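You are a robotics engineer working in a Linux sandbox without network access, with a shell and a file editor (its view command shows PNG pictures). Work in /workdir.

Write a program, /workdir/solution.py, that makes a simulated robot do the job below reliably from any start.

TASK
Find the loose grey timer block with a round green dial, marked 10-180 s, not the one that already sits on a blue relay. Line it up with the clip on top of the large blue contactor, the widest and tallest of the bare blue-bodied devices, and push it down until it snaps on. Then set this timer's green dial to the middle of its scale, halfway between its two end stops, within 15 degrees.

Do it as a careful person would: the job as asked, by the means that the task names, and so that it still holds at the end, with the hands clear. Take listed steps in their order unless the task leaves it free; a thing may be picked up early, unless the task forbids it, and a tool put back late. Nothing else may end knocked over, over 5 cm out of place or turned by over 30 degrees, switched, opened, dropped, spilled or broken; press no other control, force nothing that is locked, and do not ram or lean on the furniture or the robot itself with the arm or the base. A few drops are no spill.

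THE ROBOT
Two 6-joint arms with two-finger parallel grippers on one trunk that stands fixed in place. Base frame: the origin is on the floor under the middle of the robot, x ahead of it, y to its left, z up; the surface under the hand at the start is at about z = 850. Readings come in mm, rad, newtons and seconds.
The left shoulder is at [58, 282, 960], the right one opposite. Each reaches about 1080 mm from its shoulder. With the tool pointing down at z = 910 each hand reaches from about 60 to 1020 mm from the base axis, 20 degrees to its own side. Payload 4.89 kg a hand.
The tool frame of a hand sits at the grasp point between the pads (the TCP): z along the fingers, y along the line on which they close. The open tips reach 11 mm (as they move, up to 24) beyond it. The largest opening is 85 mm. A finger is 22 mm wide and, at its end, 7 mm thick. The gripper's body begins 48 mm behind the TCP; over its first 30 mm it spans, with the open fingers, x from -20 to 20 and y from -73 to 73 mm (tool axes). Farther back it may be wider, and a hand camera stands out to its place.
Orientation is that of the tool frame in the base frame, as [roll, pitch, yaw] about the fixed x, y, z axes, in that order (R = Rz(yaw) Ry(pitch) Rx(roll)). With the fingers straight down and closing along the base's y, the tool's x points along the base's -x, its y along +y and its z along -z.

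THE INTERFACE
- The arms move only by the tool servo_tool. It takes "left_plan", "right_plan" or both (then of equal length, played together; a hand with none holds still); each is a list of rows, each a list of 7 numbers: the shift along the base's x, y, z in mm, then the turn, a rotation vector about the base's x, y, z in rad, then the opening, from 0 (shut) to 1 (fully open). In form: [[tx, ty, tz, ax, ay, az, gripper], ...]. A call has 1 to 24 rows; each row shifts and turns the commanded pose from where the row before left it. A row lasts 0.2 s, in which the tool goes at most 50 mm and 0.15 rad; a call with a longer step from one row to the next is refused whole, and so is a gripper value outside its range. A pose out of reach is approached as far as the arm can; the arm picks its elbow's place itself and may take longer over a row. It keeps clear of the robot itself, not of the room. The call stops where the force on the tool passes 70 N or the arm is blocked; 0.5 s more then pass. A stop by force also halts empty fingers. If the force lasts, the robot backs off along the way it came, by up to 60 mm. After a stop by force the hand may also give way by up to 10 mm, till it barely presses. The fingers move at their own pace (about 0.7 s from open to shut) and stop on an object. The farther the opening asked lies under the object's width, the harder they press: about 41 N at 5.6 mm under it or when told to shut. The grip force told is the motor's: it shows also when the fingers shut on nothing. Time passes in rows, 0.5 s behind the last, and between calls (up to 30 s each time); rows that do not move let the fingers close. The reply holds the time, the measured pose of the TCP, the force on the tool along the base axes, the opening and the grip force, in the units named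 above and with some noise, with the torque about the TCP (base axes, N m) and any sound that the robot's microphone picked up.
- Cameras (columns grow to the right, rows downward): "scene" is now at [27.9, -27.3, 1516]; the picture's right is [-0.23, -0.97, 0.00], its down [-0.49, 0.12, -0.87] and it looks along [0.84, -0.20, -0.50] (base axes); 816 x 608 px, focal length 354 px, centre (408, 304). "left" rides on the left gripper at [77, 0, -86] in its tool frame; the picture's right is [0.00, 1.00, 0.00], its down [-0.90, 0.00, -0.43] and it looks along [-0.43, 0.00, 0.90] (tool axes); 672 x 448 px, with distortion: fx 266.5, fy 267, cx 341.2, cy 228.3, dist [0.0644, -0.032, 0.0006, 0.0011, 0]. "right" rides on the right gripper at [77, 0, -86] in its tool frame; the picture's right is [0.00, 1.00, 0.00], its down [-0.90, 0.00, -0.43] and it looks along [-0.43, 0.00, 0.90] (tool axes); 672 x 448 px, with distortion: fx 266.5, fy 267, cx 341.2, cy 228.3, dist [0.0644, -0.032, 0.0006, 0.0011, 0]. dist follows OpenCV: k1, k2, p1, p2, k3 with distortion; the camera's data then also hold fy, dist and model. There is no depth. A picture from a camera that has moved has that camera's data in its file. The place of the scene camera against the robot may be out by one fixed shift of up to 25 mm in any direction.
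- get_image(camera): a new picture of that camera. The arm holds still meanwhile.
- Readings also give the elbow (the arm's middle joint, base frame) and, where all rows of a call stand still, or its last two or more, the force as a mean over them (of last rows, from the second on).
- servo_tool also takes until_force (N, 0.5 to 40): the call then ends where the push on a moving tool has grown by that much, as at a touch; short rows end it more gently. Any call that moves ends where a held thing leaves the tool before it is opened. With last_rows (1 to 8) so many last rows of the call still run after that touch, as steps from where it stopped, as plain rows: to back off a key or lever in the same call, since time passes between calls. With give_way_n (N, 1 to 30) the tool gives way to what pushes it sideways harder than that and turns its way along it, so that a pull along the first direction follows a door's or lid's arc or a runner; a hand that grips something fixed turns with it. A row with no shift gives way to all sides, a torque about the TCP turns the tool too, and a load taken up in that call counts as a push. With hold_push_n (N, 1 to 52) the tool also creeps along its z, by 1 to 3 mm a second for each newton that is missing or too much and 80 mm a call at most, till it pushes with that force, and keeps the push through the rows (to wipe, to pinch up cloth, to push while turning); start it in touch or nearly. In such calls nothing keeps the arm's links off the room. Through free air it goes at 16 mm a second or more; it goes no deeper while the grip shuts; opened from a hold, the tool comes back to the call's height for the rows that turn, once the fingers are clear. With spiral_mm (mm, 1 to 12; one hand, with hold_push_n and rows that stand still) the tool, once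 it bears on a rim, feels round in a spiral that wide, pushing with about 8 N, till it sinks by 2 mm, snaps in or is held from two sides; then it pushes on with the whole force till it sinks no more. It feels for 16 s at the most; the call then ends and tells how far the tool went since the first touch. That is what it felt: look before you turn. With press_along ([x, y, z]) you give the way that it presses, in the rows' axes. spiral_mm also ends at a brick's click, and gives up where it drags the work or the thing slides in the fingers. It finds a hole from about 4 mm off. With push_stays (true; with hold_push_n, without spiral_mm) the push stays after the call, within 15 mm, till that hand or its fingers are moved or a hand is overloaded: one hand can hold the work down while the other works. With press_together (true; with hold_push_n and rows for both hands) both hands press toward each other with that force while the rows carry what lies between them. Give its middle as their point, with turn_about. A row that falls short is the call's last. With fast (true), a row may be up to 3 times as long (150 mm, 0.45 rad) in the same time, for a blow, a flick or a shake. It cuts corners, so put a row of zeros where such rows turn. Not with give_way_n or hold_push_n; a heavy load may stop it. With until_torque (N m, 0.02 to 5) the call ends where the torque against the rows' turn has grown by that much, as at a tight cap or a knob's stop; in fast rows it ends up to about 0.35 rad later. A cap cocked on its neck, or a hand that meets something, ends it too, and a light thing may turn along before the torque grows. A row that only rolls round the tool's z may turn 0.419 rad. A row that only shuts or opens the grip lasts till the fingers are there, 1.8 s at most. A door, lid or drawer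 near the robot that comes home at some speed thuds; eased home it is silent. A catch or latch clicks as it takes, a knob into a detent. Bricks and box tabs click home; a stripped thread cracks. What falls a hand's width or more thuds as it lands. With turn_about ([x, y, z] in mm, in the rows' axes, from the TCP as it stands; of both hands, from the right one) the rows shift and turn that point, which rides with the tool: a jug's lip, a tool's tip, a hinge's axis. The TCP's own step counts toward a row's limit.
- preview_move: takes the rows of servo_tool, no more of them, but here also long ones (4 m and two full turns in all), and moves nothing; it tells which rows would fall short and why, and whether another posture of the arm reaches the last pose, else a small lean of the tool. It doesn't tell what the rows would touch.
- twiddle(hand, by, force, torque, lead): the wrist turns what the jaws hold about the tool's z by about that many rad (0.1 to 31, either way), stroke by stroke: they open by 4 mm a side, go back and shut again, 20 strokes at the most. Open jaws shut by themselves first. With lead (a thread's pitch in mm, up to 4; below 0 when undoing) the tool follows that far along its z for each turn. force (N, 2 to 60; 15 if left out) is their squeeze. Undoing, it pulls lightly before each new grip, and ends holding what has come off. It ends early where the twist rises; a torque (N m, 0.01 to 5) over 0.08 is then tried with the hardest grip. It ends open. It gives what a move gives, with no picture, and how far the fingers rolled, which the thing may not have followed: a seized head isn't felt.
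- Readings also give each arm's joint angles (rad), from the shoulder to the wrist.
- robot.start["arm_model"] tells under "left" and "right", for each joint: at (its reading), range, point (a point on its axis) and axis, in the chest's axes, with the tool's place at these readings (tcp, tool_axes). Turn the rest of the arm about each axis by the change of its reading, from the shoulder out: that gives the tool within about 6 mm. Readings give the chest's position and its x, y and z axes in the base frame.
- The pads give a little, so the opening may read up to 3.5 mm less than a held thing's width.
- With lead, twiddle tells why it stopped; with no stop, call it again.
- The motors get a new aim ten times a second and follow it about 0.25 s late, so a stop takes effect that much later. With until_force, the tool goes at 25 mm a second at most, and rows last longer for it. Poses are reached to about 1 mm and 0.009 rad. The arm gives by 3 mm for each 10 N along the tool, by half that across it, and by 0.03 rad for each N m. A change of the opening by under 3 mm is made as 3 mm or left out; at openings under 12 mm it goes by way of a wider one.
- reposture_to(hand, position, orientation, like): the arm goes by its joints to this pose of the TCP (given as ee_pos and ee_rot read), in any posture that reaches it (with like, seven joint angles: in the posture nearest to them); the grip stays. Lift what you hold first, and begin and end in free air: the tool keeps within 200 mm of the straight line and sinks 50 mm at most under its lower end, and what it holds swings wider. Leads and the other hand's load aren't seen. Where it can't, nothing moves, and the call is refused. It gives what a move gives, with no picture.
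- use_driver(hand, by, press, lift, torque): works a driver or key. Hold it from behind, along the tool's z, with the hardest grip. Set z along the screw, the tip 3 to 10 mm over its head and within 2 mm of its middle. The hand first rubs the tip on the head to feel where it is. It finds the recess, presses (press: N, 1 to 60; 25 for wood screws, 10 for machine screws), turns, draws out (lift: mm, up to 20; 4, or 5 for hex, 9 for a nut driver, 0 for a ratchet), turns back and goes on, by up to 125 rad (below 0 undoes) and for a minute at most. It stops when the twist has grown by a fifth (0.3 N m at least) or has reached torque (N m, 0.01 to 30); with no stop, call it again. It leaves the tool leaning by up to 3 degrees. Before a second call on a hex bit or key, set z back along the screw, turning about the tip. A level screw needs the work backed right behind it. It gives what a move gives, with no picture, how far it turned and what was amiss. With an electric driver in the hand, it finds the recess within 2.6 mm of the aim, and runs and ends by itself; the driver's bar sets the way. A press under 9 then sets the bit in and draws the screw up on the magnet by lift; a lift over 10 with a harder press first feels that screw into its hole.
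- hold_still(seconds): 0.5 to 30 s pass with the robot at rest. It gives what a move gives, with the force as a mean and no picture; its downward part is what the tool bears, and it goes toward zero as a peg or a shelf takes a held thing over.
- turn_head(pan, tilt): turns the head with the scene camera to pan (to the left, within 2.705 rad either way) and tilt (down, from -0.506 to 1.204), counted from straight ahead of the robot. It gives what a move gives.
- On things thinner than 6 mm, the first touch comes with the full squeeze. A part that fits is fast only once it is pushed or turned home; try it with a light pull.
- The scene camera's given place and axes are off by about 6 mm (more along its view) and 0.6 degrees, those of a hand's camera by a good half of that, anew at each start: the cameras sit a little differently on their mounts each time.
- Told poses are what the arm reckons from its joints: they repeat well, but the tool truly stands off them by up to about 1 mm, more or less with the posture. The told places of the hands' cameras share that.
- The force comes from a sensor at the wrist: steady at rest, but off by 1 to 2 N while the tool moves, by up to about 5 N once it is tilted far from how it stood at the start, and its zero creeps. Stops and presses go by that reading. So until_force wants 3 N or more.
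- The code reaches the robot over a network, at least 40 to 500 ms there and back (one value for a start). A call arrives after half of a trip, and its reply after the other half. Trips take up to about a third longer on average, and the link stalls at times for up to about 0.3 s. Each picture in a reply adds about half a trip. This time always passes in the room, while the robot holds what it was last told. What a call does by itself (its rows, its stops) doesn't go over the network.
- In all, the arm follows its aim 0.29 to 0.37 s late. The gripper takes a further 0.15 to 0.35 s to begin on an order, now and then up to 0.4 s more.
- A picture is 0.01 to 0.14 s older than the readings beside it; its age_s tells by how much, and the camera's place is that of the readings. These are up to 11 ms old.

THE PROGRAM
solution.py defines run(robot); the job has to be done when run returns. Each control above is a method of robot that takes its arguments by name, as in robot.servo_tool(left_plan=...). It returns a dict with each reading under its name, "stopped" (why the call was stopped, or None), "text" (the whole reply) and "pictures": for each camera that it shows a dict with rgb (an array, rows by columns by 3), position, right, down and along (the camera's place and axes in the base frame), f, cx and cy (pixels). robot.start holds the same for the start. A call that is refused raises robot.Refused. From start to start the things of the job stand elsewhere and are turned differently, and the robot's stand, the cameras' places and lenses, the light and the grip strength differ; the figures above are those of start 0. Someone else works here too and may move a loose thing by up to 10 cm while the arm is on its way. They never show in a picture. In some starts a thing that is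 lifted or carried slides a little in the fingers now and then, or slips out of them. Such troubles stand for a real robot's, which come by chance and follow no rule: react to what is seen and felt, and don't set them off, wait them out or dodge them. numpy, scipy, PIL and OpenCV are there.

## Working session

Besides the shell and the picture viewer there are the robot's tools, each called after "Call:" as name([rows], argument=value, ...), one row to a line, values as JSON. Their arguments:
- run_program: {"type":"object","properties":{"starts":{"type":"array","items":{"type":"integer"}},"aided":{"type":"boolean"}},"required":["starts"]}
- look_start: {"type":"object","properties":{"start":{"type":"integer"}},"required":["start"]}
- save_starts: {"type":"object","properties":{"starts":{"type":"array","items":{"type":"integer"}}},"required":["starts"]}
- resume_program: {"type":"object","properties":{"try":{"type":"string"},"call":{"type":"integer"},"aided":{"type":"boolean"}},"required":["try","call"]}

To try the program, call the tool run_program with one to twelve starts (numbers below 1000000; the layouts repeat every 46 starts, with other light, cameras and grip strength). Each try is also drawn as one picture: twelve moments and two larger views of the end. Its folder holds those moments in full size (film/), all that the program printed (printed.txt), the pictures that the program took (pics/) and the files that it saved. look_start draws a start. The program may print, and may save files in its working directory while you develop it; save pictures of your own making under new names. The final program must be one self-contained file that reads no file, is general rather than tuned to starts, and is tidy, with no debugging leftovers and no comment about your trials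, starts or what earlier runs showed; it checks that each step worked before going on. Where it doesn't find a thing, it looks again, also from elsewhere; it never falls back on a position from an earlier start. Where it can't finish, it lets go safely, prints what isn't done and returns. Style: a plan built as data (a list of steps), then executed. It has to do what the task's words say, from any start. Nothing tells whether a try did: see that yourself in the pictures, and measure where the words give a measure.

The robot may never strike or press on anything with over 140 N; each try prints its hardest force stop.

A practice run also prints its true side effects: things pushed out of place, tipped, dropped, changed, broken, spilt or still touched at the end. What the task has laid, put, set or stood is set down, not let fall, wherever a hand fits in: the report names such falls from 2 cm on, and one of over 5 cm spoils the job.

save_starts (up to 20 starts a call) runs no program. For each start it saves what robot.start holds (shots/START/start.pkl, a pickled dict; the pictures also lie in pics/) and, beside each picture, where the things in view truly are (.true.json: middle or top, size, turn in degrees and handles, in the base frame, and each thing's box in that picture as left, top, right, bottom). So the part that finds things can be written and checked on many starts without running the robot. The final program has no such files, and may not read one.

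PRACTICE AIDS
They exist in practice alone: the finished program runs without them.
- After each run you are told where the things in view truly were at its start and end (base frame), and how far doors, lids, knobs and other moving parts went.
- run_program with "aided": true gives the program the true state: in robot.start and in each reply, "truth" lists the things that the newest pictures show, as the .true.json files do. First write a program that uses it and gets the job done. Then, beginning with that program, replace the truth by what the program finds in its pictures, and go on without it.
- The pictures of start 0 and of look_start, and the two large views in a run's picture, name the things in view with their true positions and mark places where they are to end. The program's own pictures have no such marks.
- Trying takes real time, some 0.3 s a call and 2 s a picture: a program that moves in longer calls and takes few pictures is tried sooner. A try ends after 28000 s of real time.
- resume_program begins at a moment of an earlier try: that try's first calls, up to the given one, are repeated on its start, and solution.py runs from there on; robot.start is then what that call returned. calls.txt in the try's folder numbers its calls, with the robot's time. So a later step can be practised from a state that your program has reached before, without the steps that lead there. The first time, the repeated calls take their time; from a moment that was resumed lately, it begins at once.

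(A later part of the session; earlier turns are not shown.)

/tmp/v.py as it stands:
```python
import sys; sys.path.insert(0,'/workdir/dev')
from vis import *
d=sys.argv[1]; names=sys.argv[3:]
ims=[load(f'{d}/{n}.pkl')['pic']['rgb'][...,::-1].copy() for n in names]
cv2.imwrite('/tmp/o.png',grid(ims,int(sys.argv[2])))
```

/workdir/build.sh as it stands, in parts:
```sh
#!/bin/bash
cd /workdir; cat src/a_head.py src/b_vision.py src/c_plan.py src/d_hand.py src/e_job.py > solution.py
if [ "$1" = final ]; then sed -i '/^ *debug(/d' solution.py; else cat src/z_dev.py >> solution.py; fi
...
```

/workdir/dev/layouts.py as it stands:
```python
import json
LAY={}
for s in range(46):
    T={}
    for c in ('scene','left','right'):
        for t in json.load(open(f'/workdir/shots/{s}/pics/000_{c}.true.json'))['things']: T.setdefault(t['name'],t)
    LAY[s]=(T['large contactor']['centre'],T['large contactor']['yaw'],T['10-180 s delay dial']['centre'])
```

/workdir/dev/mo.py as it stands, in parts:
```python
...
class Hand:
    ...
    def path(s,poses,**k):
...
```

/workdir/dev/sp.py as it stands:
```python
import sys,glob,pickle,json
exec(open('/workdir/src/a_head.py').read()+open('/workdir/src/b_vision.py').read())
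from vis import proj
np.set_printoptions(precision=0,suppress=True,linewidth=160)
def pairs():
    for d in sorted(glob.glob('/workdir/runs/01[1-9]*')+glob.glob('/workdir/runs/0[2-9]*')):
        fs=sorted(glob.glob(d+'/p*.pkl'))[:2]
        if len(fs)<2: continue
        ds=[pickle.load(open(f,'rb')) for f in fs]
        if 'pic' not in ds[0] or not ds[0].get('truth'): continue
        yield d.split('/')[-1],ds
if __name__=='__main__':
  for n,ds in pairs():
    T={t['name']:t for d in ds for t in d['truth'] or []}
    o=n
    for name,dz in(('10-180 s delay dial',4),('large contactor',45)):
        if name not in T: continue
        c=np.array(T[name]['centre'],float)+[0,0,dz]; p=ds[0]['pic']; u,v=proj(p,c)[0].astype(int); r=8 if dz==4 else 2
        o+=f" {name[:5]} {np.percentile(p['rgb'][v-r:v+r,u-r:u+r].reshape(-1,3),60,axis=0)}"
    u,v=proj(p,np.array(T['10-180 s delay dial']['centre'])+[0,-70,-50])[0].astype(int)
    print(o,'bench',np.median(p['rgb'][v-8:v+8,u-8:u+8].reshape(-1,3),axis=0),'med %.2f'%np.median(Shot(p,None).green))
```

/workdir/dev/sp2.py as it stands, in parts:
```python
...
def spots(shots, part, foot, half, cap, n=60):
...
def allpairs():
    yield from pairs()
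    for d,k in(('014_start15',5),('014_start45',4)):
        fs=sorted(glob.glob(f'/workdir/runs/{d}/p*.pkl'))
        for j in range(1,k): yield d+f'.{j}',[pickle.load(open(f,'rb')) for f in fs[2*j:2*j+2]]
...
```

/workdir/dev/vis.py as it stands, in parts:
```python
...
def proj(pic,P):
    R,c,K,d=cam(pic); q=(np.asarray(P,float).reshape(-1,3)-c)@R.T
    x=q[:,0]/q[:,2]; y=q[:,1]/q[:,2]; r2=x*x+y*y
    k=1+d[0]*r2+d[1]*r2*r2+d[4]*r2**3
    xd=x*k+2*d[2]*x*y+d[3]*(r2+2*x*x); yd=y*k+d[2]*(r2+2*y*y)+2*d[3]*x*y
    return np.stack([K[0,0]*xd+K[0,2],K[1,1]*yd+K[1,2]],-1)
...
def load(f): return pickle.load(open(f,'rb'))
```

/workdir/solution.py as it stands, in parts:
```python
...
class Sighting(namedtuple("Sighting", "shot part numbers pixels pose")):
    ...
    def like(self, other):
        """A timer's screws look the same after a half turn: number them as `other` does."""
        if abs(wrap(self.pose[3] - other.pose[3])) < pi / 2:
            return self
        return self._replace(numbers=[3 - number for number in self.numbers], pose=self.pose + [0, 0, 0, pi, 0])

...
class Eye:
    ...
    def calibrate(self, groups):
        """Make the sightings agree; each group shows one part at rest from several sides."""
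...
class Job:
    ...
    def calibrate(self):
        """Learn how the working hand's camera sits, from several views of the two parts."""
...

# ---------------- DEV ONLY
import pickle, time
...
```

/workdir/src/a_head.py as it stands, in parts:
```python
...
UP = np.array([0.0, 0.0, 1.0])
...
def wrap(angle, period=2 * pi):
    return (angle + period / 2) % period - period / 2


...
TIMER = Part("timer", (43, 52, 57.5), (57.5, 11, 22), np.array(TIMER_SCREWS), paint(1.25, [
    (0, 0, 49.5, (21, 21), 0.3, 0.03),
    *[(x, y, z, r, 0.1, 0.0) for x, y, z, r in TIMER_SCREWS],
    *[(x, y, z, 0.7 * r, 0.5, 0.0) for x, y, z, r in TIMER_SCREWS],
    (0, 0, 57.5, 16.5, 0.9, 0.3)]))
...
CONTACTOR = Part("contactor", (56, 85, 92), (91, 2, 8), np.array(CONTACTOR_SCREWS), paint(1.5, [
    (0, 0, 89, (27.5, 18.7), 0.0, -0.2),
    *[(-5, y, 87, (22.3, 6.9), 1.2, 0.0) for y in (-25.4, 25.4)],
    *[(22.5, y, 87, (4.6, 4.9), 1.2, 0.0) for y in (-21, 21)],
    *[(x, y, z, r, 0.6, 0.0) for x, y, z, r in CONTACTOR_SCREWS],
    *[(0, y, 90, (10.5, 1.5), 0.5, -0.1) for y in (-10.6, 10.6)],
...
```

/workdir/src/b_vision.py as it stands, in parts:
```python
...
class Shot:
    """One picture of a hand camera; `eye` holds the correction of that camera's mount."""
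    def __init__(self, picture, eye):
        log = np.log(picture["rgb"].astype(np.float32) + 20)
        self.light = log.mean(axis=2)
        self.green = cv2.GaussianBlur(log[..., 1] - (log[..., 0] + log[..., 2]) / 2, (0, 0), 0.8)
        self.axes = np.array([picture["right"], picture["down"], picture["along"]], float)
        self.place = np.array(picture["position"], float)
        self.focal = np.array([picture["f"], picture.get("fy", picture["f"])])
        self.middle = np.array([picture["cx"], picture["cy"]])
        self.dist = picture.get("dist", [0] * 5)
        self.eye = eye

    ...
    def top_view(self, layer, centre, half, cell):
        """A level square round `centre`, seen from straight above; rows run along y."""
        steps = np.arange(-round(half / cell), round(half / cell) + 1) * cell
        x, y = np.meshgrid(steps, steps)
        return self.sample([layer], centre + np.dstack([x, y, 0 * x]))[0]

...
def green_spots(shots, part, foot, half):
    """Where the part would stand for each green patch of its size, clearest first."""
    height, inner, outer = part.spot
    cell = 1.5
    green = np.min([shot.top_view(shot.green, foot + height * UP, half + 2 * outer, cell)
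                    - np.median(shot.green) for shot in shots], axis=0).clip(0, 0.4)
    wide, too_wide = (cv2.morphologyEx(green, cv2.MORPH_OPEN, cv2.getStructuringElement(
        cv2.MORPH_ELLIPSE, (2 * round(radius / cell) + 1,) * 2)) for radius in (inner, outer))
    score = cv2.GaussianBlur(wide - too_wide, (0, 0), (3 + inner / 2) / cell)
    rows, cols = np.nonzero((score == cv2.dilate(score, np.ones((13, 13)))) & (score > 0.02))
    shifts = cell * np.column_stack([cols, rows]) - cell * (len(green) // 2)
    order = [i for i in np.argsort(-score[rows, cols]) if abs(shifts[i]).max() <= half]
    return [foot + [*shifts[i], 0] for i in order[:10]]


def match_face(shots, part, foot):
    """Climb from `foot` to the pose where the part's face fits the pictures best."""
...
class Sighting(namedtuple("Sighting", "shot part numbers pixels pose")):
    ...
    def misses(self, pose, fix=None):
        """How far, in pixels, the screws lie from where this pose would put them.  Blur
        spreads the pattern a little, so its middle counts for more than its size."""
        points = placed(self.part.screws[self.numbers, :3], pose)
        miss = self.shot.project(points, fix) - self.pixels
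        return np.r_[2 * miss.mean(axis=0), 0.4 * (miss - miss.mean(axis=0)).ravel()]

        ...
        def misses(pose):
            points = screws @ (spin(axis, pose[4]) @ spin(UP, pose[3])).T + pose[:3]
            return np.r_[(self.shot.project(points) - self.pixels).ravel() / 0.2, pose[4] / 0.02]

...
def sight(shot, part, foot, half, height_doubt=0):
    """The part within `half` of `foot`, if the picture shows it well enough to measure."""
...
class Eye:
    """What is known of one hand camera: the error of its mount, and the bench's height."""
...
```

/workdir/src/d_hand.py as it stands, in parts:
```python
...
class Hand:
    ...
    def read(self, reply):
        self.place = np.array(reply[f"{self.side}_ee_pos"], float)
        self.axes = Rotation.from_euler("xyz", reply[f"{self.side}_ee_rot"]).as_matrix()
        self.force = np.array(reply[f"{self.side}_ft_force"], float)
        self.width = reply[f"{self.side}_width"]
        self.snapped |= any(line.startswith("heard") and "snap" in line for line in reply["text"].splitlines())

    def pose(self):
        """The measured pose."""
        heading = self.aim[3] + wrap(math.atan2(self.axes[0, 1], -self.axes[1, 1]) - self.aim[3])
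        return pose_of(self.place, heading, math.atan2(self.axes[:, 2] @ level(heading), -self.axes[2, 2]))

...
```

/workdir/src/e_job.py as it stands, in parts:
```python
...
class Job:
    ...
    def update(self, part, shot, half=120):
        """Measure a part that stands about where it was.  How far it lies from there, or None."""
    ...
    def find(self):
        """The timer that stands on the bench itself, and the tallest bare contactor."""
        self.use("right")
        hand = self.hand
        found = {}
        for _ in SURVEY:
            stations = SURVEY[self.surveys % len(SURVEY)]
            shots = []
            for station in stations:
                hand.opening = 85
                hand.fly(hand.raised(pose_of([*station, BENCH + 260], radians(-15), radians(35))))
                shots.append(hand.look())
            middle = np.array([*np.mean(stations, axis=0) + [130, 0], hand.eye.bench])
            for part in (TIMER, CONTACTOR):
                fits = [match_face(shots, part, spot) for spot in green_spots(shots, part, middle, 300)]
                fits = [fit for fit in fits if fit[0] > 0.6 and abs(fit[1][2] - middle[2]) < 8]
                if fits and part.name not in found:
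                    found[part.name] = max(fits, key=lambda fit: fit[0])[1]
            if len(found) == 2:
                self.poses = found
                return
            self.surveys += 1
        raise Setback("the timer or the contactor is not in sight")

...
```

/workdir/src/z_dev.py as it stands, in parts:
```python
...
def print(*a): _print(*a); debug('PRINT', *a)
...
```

```bash
cd /workdir/dev && cat > sp5.py <<'E'
from sp2 import *
def mk(pic,eye,lo,hi):
    s=Shot(pic,eye); log=np.log(pic['rgb'].astype(np.float32)+20)
    g=cv2.GaussianBlur(log[...,1]-np.maximum(log[...,0],log[...,2]),(0,0),0.8); s.green=(g-np.median(g)).clip(lo,hi); return s
if __name__=='__main__':
 for lo,hi in((-0.04,0.3),(-0.1,0.3)):
  TT={}; print(lo,hi)
  for n,ds in allpairs():
    T=TT.setdefault(n[:11],{}); T.update({t['name']:t for d in ds for t in d['truth'] or []}); eye=Eye()
    ss=[mk(d['pic'],eye,lo,hi) for d in ds]; o=n[4:]
    mid=np.mean([d['last']['right_ee_pos'] for d in ds],axis=0)+[130,0,0]; mid[2]=850
    for part,nm in((TIMER,'pneumatic timer'),(CONTACTOR,'large contactor')):
      sp=spots(ss,part,mid,300,0.3,12)
      res=[(*match_face(ss,part,p),s) for p,s in sp]; foot=np.array(T[nm]['centre'])
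      good=[(i,r) for i,r in enumerate(res) if np.linalg.norm(r[1][:2]-foot[:2])<15]
      bad=sorted([(round(float(r[0]),2),round(r[1][2]-850),round(float(r[2]),2)) for r in res if np.linalg.norm(r[1][:2]-foot[:2])>=15],reverse=True)[:2]
      o+=' | '+' '.join(f'#{i} {r[0]:.2f} z{r[1][2]-850:.0f} {r[2]:.2f}' for i,r in good)+f' {bad}'
    print(o)
E
python3 sp5.py
```

```text
-0.04 0.3
start2 | #0 0.74 z-5 0.15 [(0.37, 6, 0.05), (0.36, -1, 0.04)] | #1 0.80 z-6 0.18 [(0.49, -44, 0.17), (0.49, -46, 0.16)]
start0 | #0 0.79 z-1 0.14 [(0.39, -6, 0.04), (0.38, 4, 0.04)] | #2 0.87 z-2 0.18 [(0.54, -42, 0.18), (0.5, -45, 0.18)]
start10 | #0 0.77 z-4 0.15 [(0.37, 3, 0.04), (0.37, -4, 0.01)] | #2 0.74 z-5 0.12 [(0.5, -45, 0.17), (0.45, -40, 0.18)]
start15 | #0 0.56 z-5 0.09 [(0.42, 22, 0.01), (0.36, 0, 0.05)] | #0 0.72 z-8 0.22 [(0.43, -43, 0.18), (0.29, -13, 0.05)]
start45 | #0 0.75 z-6 0.14 [(0.38, 0, 0.04), (0.35, -16, 0.01)] | #0 0.61 z-7 0.19 [(0.5, -52, 0.14), (0.45, -48, 0.15)]
start15.1 | #0 0.57 z-7 0.10 [(0.38, 0, 0.05), (0.35, -13, 0.04)] | #0 0.66 z-8 0.22 [(0.41, -38, 0.18), (0.4, -38, 0.18)]
start15.2 | #0 0.42 z8 0.06 [(0.27, -29, 0.02), (0.26, -18, 0.02)] | #0 0.74 z-9 0.22 [(0.3, -21, 0.04), (0.26, 0, 0.07)]
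start15.3 | #0 0.59 z-4 0.12 [(0.4, 0, 0.03), (0.37, 24, 0.04)] | #0 0.72 z-9 0.22 [(0.45, -50, 0.19), (0.42, -48, 0.2)]
start15.4 | #0 0.66 z-5 0.13 [(0.42, 17, 0.01), (0.32, -7, 0.03)] | #0 0.72 z-9 0.22 [(0.42, -41, 0.18), (0.26, -11, 0.05)]
start45.1 | #0 0.70 z-6 0.14 [(0.38, -2, 0.04), (0.35, 1, 0.06)] | #0 0.78 z-9 0.21 [(0.5, -48, 0.14), (0.49, -47, 0.15)]
start45.2 |  [(0.26, 4, 0.02), (0.24, -1, 0.03)] |  [(0.3, 5, 0.03), (0.26, 16, 0.05)]
start45.3 | #0 0.69 z-8 0.15 [(0.37, 29, 0.03), (0.37, -2, 0.04)] | #11 0.15 z24 0.05 [(0.54, -52, 0.17), (0.5, -52, 0.16)]
-0.1 0.3
start2 | #0 0.74 z-5 0.15 [(0.42, 0, 0.04), (0.37, 6, 0.05)] | #1 0.83 z-6 0.18 [(0.52, -44, 0.17), (0.52, -46, 0.16)]
start0 | #0 0.79 z-1 0.14 [(0.45, 4, 0.04), (0.39, -6, 0.04)] | #2 0.88 z-2 0.18 [(0.57, -41, 0.18), (0.57, -42, 0.18)]
start10 | #0 0.77 z-4 0.15 [(0.44, 2, 0.04), (0.43, -4, 0.01)] | #2 0.83 z-5 0.12 [(0.54, -46, 0.17), (0.5, -38, 0.18)]
start15 | #0 0.56 z-5 0.09 [(0.43, 0, 0.05), (0.32, -5, 0.03)] | #0 0.74 z-8 0.22 [(0.46, -43, 0.18), (0.32, -13, 0.05)]
start45 | #0 0.75 z-6 0.14 [(0.44, 0, 0.04), (0.4, 0, 0.03)] | #0 0.61 z-7 0.19 [(0.54, -52, 0.15), (0.49, -48, 0.15)]
start15.1 | #0 0.58 z-7 0.10 [(0.44, 0, 0.05), (0.35, -13, 0.03)] | #0 0.69 z-8 0.22 [(0.44, -41, 0.18), (0.41, -38, 0.18)]
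start15.2 | #0 0.42 z8 0.06 [(0.28, -29, 0.02), (0.26, -18, 0.02)] | #0 0.75 z-9 0.22 [(0.32, -23, 0.04), (0.23, -17, 0.07)]
start15.3 | #0 0.59 z-4 0.12 [(0.43, -2, 0.04), (0.4, 0, 0.03)] | #0 0.75 z-9 0.22 [(0.46, -51, 0.19), (0.43, -48, 0.2)]
start15.4 | #0 0.66 z-5 0.13 [(0.39, 0, 0.05), (0.33, -7, 0.03)] | #0 0.74 z-9 0.22 [(0.45, -40, 0.18), (0.29, -6, 0.05)]
start45.1 | #0 0.70 z-6 0.14 [(0.44, -1, 0.04), (0.35, 1, 0.06)] | #0 0.78 z-9 0.21 [(0.53, -48, 0.14), (0.52, -47, 0.15)]
start45.2 |  [(0.28, 3, 0.02), (0.25, -1, 0.03)] |  [(0.32, 5, 0.03), (0.27, 15, 0.05)]
start45.3 | #0 0.69 z-8 0.15 [(0.41, 29, 0.03), (0.39, 19, 0.03)] | #11 0.16 z25 0.05 [(0.56, -52, 0.17), (0.53, -51, 0.16)]
```

```bash
cd /workdir && python3 - <<'E'
import re
s=open('src/b_vision.py').read()
s=s.replace("""        self.green = cv2.GaussianBlur(log[..., 1] - (log[..., 0] + log[..., 2]) / 2, (0, 0), 0.8)
""","""        green = cv2.GaussianBlur(log[..., 1] - np.maximum(log[..., 0], log[..., 2]), (0, 0), 0.8)
        self.green = (green - np.median(green)).clip(-0.07, 0.3)
""")
s=s.replace("""    green = np.min([shot.top_view(shot.green, foot + height * UP, half + 2 * outer, cell)
                    - np.median(shot.green) for shot in shots], axis=0).clip(0, 0.4)
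""","""    green = np.min([shot.top_view(shot.green, foot + height * UP, half + 2 * outer, cell) for shot in shots], axis=0)
""")
open('src/b_vision.py','w').write(s)
s=open('src/e_job.py').read()
s=s.replace("fit[0] > 0.6 and abs(fit[1][2] - middle[2]) < 8","fit[0] > 0.5 and abs(fit[1][2] - middle[2]) < 16")
open('src/e_job.py','w').write(s)
E
python3 - <<'E'
import json,pickle,glob,numpy as np
T={}
for f in glob.glob('/workdir/runs/014_start10/p*.pkl')+glob.glob('/workdir/runs/014_start0/p*.pkl'):
    d=pickle.load(open(f,'rb')); o=np.array([830,-70,850]) if 'start0' in f else None
    if o is None:
        import sys; sys.path.insert(0,'/workdir/dev'); from layouts import LAY; o=np.array([*LAY[10][2][:2],850])
    for t in d['truth'] or []:
        p=t.get('centre') or t.get('top')
        if p and t['name'] not in('large contactor',): T.setdefault((t['name'],tuple(np.round((np.array(p)-o)/10))),(np.array(p)-o,t.get('size'),t.get('yaw')))
for k,v in sorted(T.items(),key=lambda kv:kv[1][0][1]): print(k[0],v[0].astype(int),v[1],v[2])
E
python3 - <<'E'
import sys; sys.path.insert(0,'/workdir/dev')
from layouts import LAY
print(' '.join(f'{s}:({c[0]-d[0]:.0f},{c[1]-d[1]:.0f},{y:.0f})' for s,(c,y,d) in LAY.items()))
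E
```

```text
green box [ -20 -280   38] [206.0, 154.0, 75.0] -90.0
terminal screwdriver [ -15 -145   15] [214.0, 34.0, 31.0] -2.0
timer release catch [145 -10 109] None None
timer release catch [146 -10 109] None None
timer release catch [-17 -10  19] None None
contact carrier [260  -8  88] None None
timer release catch [ 76  -2 135] None None
10-180 s delay dial [ 0  0 53] None None
pneumatic timer [ 0  0 25] [43.0, 50.0, 49.0] -90.0
timer release catch [-21   0  19] None None
contact carrier [148  10  88] None None
10-180 s delay dial [148  11 143] None None
pneumatic timer [148  11 115] [43.0, 50.0, 49.0] -8.0
10-180 s delay dial [ 79  18 170] None None
pneumatic timer [ 79  18 141] [43.0, 50.0, 49.0] -8.0
power relay [195 102  13] [30.0, 34.0, 27.0] -92.0
dimmer module [253 109  12] [60.0, 53.0, 25.0] -94.0
power module [328 111  10] [38.0, 44.0, 20.0] -80.0
starter start button [-10 140  76] None None
push-button contact block [-82 141  13] [20.0, 34.0, 27.0] -87.0
latching relay [183 154  11] [46.0, 46.0, 23.0] -87.0
motor starter [-11 154  37] [45.0, 78.0, 75.0] -89.0
starter stop button [-11 156  72] None None
sealed relay [278 159  10] [28.0, 21.0, 35.0] -75.0
flat-pin relay socket [336 167  14] [28.0, 76.0, 29.0] -85.0
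current dial [-11 170  76] None None
time relay [-56 189  40] [22.0, 78.0, 80.0] -90.0
time relay range dial [-43 194  81] None None
time relay time dial [-52 194  81] None None
solid-state relay [226 200  11] [24.0, 48.0, 22.0] -89.0
flat-pin relay socket [333 203  14] [28.0, 66.0, 29.0] -87.0
time relay [-57 212  40] [22.0, 78.0, 80.0] -90.0
time relay range dial [-44 217  81] None None
time relay time dial [-52 217  81] None None
phase monitor [-57 233  40] [18.0, 78.0, 79.0] -90.0
control relay [ 82 238  39] [45.0, 73.0, 78.0] -89.0
contact carrier [ 84 239  74] None None
four-pole contactor [191 252  46] [45.0, 94.0, 92.0] -90.0
four-pole contactor [297 253  46] [45.0, 94.0, 92.0] -91.0
contactor test plunger [190 258  88] None None
level timer mode dial [-81 258  65] None None
level timer time dial [-55 259  67] None None
level timer range dial [-68 259  65] None None
contactor test plunger [296 259  88] None None
0:(148,8,-8) 1:(32,76,77) 2:(137,43,85) 3:(101,126,-17) 4:(91,28,-141) 5:(33,73,103) 6:(106,104,6) 7:(91,96,95) 8:(25,79,98) 9:(209,-24,-149) 10:(261,-7,151) 11:(94,6,47) 12:(99,49,-11) 13:(193,-12,89) 14:(105,88,89) 15:(136,36,-92) 16:(86,-47,3) 17:(208,14,162) 18:(90,7,-32) 19:(157,-52,-97) 20:(86,-12,93) 21:(92,-55,118) 22:(133,13,-31) 23:(88,115,81) 24:(96,60,-148) 25:(139,-39,0) 26:(163,16,-91) 27:(115,42,-44) 28:(103,154,11) 29:(81,126,-9) 30:(174,-66,25) 31:(93,116,-32) 32:(184,-36,-47) 33:(99,55,14) 34:(97,132,-95) 35:(195,-44,124) 36:(142,-13,61) 37:(94,-37,120) 38:(134,37,85) 39:(138,12,158) 40:(254,-24,-53) 41:(131,-2,-173) 42:(201,-10,-124) 43:(202,-12,-101) 44:(87,0,-160) 45:(-94,61,-37)
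```

```bash
cd /workdir && grep -n "" runs/014_start15/log.txt | sed -n '12,17p;34,52p' | cut -c1-220; sed -n '190,198p' runs/014_start15/calls.txt | cut -c1-250; python3 /tmp/v.py runs/014_start15 3 p058 p062 p066 p070 p074 p051; python3 -c "
import cv2;im=cv2.imread('/tmp/o.png');cv2.imwrite('/tmp/o.png',cv2.resize(im,None,fx=.75,fy=.75,interpolation=cv2.INTER_AREA))"
```

```text
12:[66s c51]   truth pneum [880, -20, 875] y-90 t0 large [1016, 16, 896] y-92 t0  dial -90
13:[66s c51]  see contactor [1016.9   15.6  850.3] y-92.5 off 6.5
14:[66s c51] done measure them from close by
15:[66s c51]  plan seat left tilt 50 -0>-2
16:[90s c66]   truth pneum [880, -20, 875] y-90 t0 large [1016, 16, 896] y-92 t0  dial -90 catch -0
17:[101s c74] PRINT Could not bring them within one arm's reach: the close views do not agree.
34:[190s c142]   truth pneum [880, -20, 875] y-90 t0 large [1016, 16, 896] y-92 t0  dial -90 catch -0
35:[196s c148]   truth large [1016, 16, 896] y-92 t0  dial -90
36:[196s c148] PRINT Could not find the timer and the contactor: the timer or the contactor is not in sight.
37:[202s c152]   truth pneum [880, -20, 875] y-90 t0 large [1016, 16, 896] y-92 t0  dial -90 catch -0
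38:[208s c158]   truth large [1016, 16, 896] y-92 t0  dial -90 catch -0
39:[208s c158] done find the timer and the contactor
40:[212s c161]   truth pneum [880, -20, 875] y-90 t0 large [1016, 16, 896] y-92 t0  dial -90 catch -0
41:[212s c161]  see timer [880.1 -20.2 850.3] y-90.1 off 30.5
42:[217s c165]  see contactor [1017.2   15.6  850.3] y-92.4 off 1.3
43:[217s c165] done measure them from close by
44:[217s c165]  plan seat left tilt 50 -0>-2
45:[229s c171]   truth pneum [880, -20, 875] y-90 t0 large [1016, 16, 896] y-92 t0  dial -90
46:[238s c179]   truth pneum [880, -20, 875] y-90 t0 large [1016, 16, 896] y-92 t0  dial -90 catch -0
47:[249s c187]  calib left 0.12 [0.4 1.6 5.1] [ 0.1 -0.2  0. ] 850.32
48:[249s c187] done bring them within one arm's reach
49:[253s c191]  see timer [880.  -19.3 850.3] y-89.9 off 3.1
50:[261s c194]  took 42.80 [-24.1  -0.8  31.1]
51:[263s c195] STOP stopped in row 5 (left hand): the held thing left the tool; the commanded pose is now the measured one
52:[263s c195] PRINT Could not pick up the timer: the left hand was stopped: stopped in row 5 (left hand): the held thing left the tool; the commanded pose is now the measured one.
190 253.4 s servo_tool
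191 253.7 s get_image
192 254.9 s servo_tool
193 259.1 s servo_tool
194 261.2 s servo_tool
195 262.8 s servo_tool
196 264.5 s servo_tool
197 265.5 s servo_tool
198 266.5 s servo_tool
```

View /tmp/o.png

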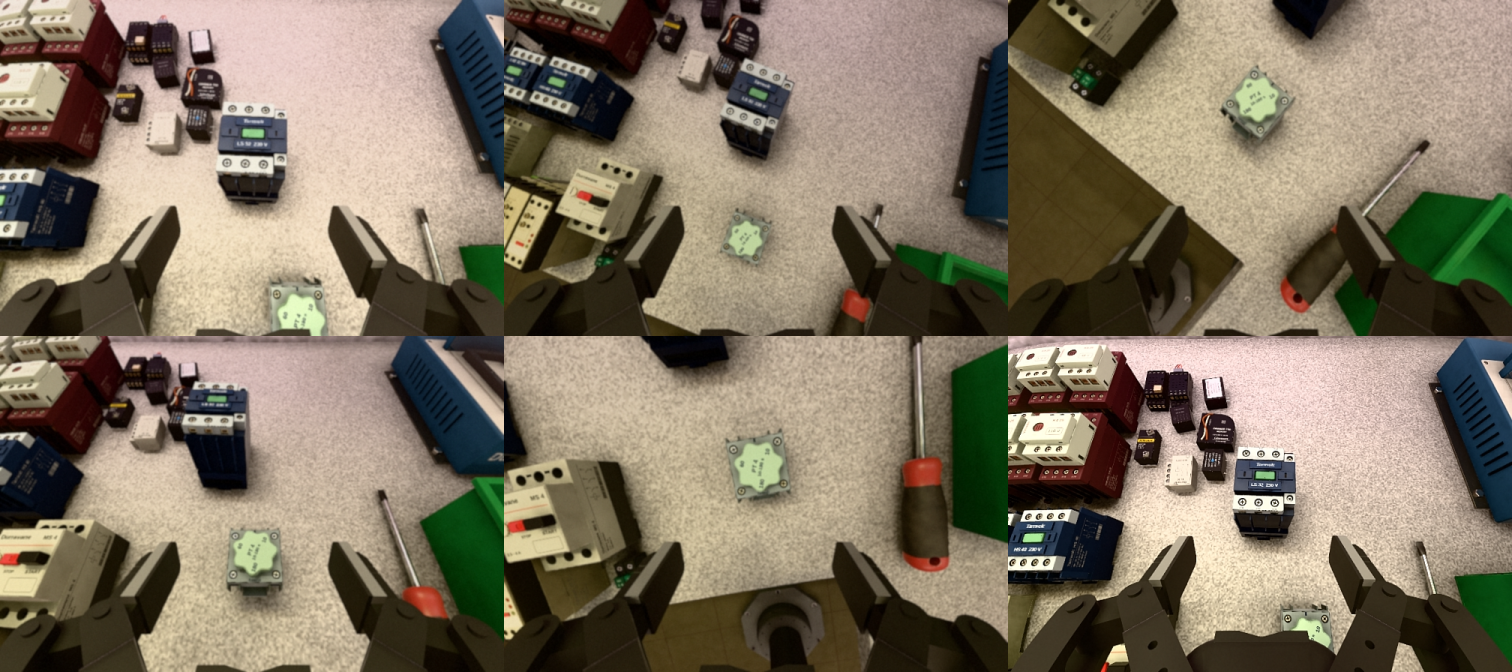

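```bash
cd /workdir/dev && cat > c3.py <<'E'
from sp import *
np.set_printoptions(precision=1,suppress=True,linewidth=160)
d=sys.argv[1]; eye=Eye(); G={'timer':[],'contactor':[]}
T={}
ds=[pickle.load(open(f'{d}/p{int(n):03d}.pkl','rb')) for n in sys.argv[2:]]
for x in ds: T.update({t['name']:t for t in x['truth']})
for x in ds:
    s=Shot(x['pic'],eye); o=''
    for part,n in((TIMER,'pneumatic timer'),(CONTACTOR,'large contactor')):
        f=np.array([*T[n]['centre'][:2],850.]); seen=sight(s,part,f,120)
        o+=f' | d{np.linalg.norm(s.place-f-part.size[2]*UP):.0f} '+(f'{seen.pose[:3]} {np.degrees(wrap(seen.pose[3])):.1f} n{len(seen.numbers)} r{abs(seen.misses(seen.pose)[2:]).mean():.3f}' if seen else 'none')
    print(o)
E
python3 c3.py ../runs/014_start15 58 62 66 70 74;  python3 c3.py ../runs/014_start15 171 175 179 183 187
```

```text
 | d193 none | d170 [1017.1   17.4  856.3] -92.4 n8 r0.024
 | d224 none | d214 [1017.3   18.1  856.6] -92.3 n8 r0.021
 | d173 [880.9 -17.4 855.8] 90.0 n4 r0.016 | d230 none
 | d162 [879.2 -18.5 855.7] 90.1 n4 r0.016 | d223 [1016.3   17.7  856. ] -92.3 n8 r0.059
 | d150 [882.8 -18.9 855.7] 89.9 n4 r0.018 | d182 none
 | d192 none | d170 [1017.1   17.5  856.2] -92.3 n8 r0.025
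 | d223 none | d215 [1017.6   17.9  856.4] -92.3 n8 r0.018
 | d176 none | d237 none
 | d165 [879.2 -18.4 855.6] 90.1 n4 r0.032 | d229 [1016.1   17.6  856.2] -92.3 n8 r0.049
 | d150 [882.9 -19.1 855.3] 90.0 n4 r0.019 | d183 none
```

```bash
cd /workdir/dev && cat > c4.py <<'E'
import sys,pickle
src=open(sys.argv[1]+'/solution.py').read(); exec(src[:src.index('# ---------------- DEV')])
np.set_printoptions(precision=1,suppress=True,linewidth=160)
d=sys.argv[1]; eye=Eye(); G={'timer':[],'contactor':[]}
T={}
ds=[pickle.load(open(f'{d}/p{int(n):03d}.pkl','rb')) for n in sys.argv[2:]]
for x in ds: T.update({t['name']:t for t in x['truth']})
for x in ds:
    s=Shot(x['pic'],eye); o=''
    for part,n in((TIMER,'pneumatic timer'),(CONTACTOR,'large contactor')):
        f=np.array([*T[n]['centre'][:2],850.]); seen=sight(s,part,f,120)
        o+=f' | d{np.linalg.norm(s.place-f-part.size[2]*UP):.0f} '+(f'{seen.pose[:3]} {np.degrees(wrap(seen.pose[3])):.1f} n{len(seen.numbers)} r{abs(seen.misses(seen.pose)[2:]).mean():.3f}' if seen else 'none')
        g=G[part.name]
        if seen: g.append(seen.like(g[0]) if g and part is TIMER else seen)
    print(o)
print(eye.calibrate(list(G.values())),eye.error)
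E
python3 c4.py ../runs/014_start15 58 62 66 70 74
```

```text
 | d193 [887.4 -18.6 859.8] 94.2 n3 r0.070 | d170 [1017.1   17.4  856.3] -92.4 n8 r0.024
 | d224 none | d214 [1017.3   18.1  856.6] -92.3 n8 r0.021
 | d173 [880.9 -17.4 855.8] -90.0 n4 r0.016 | d230 none
 | d162 [879.2 -18.5 855.7] 90.1 n4 r0.016 | d223 [1016.3   17.7  856. ] -92.3 n8 r0.059
 | d150 [882.8 -18.9 855.7] 89.9 n4 r0.018 | d182 none
False 2.599967102834074
```

```bash
cd /workdir && python3 /tmp/v.py runs/014_start15 2 p012 p014 p004 p006
```

```text
(no output)
```

View /tmp/o.png

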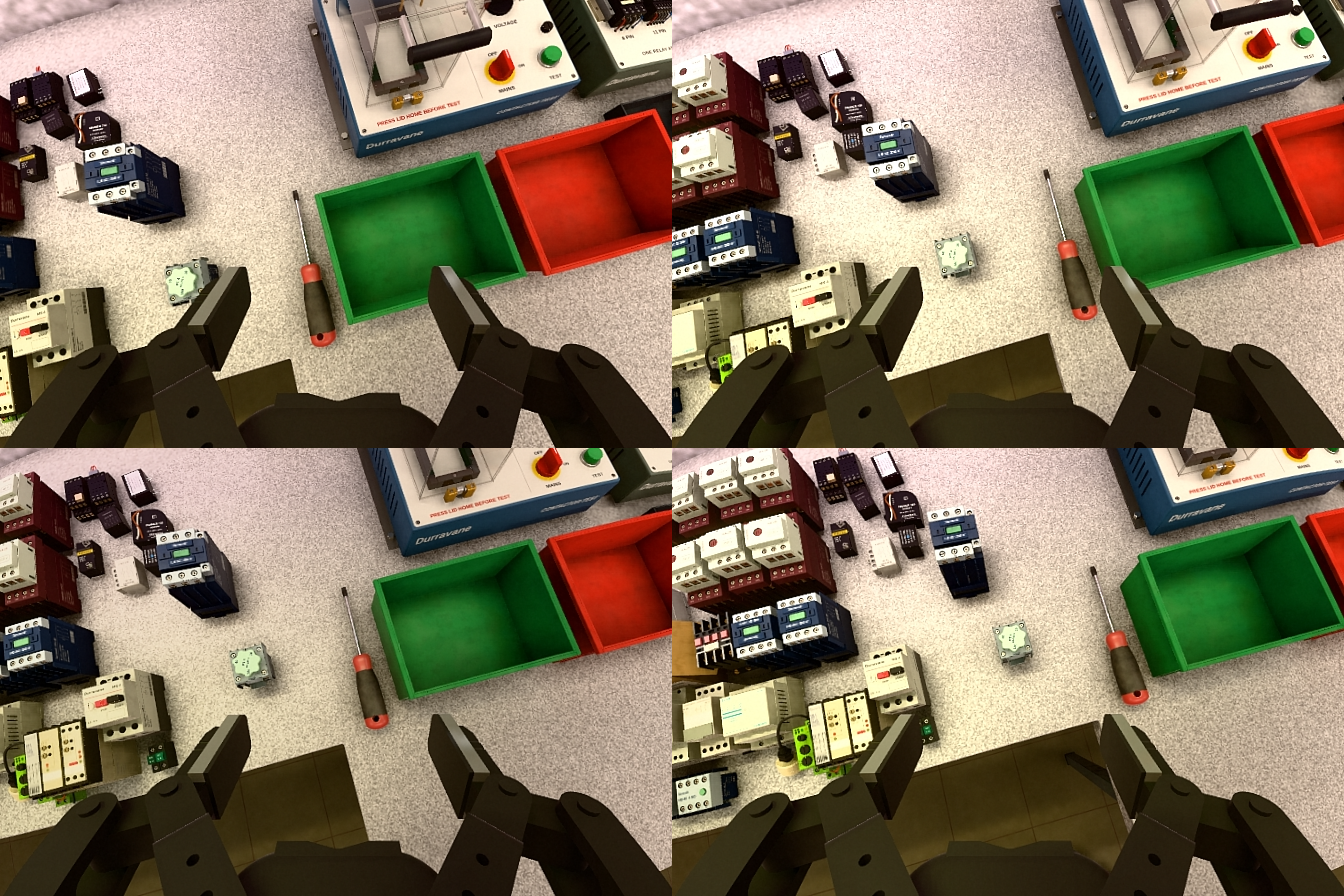

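```bash
cd /workdir/dev && cat >> vis.py <<'E'
def tri(pics,uvs):
    from scipy.optimize import least_squares
    f=least_squares(lambda P:np.concatenate([proj(p,P)[0]-uv for p,uv in zip(pics,uvs)]),[900,-200,900]); return f.x,abs(f.fun).max()
E
python3 - <<'E'
from vis import *
np.set_printoptions(precision=0,suppress=True)
P=[load(f'../runs/014_start15/p0{n}.pkl')['pic'] for n in(12,14)]
for n,a,b in(('handle',(410,52),(541,19)),('panel FL',(357,137),(446,113)),('panel FR',(579,78),(669,50)),('knob',(500,58),(588,36)),('base FL',(358,157),(437,137)),('green FL',(351,322),(458,294)),('lid low FL',(371,98),(468,70)),('bench corner',(291,359),(377,334))):
    X,e=tri(P,(a,b)); print(n,X-[880,-20,843],round(e,1))
E
```

```text
handle [ 131. -291.  172.] 0.1
panel FL [ 126. -249.   57.] 0.1
panel FR [ 103. -490.  111.] 3.8
knob [ 171. -448.   74.] 0.1
base FL [ 117. -251.   10.] 0.5
green FL [ -91. -180.   78.] 0.9
lid low FL [ 152. -271.   91.] 1.1
bench corner [-129.  -89.   -5.] 0.2
```

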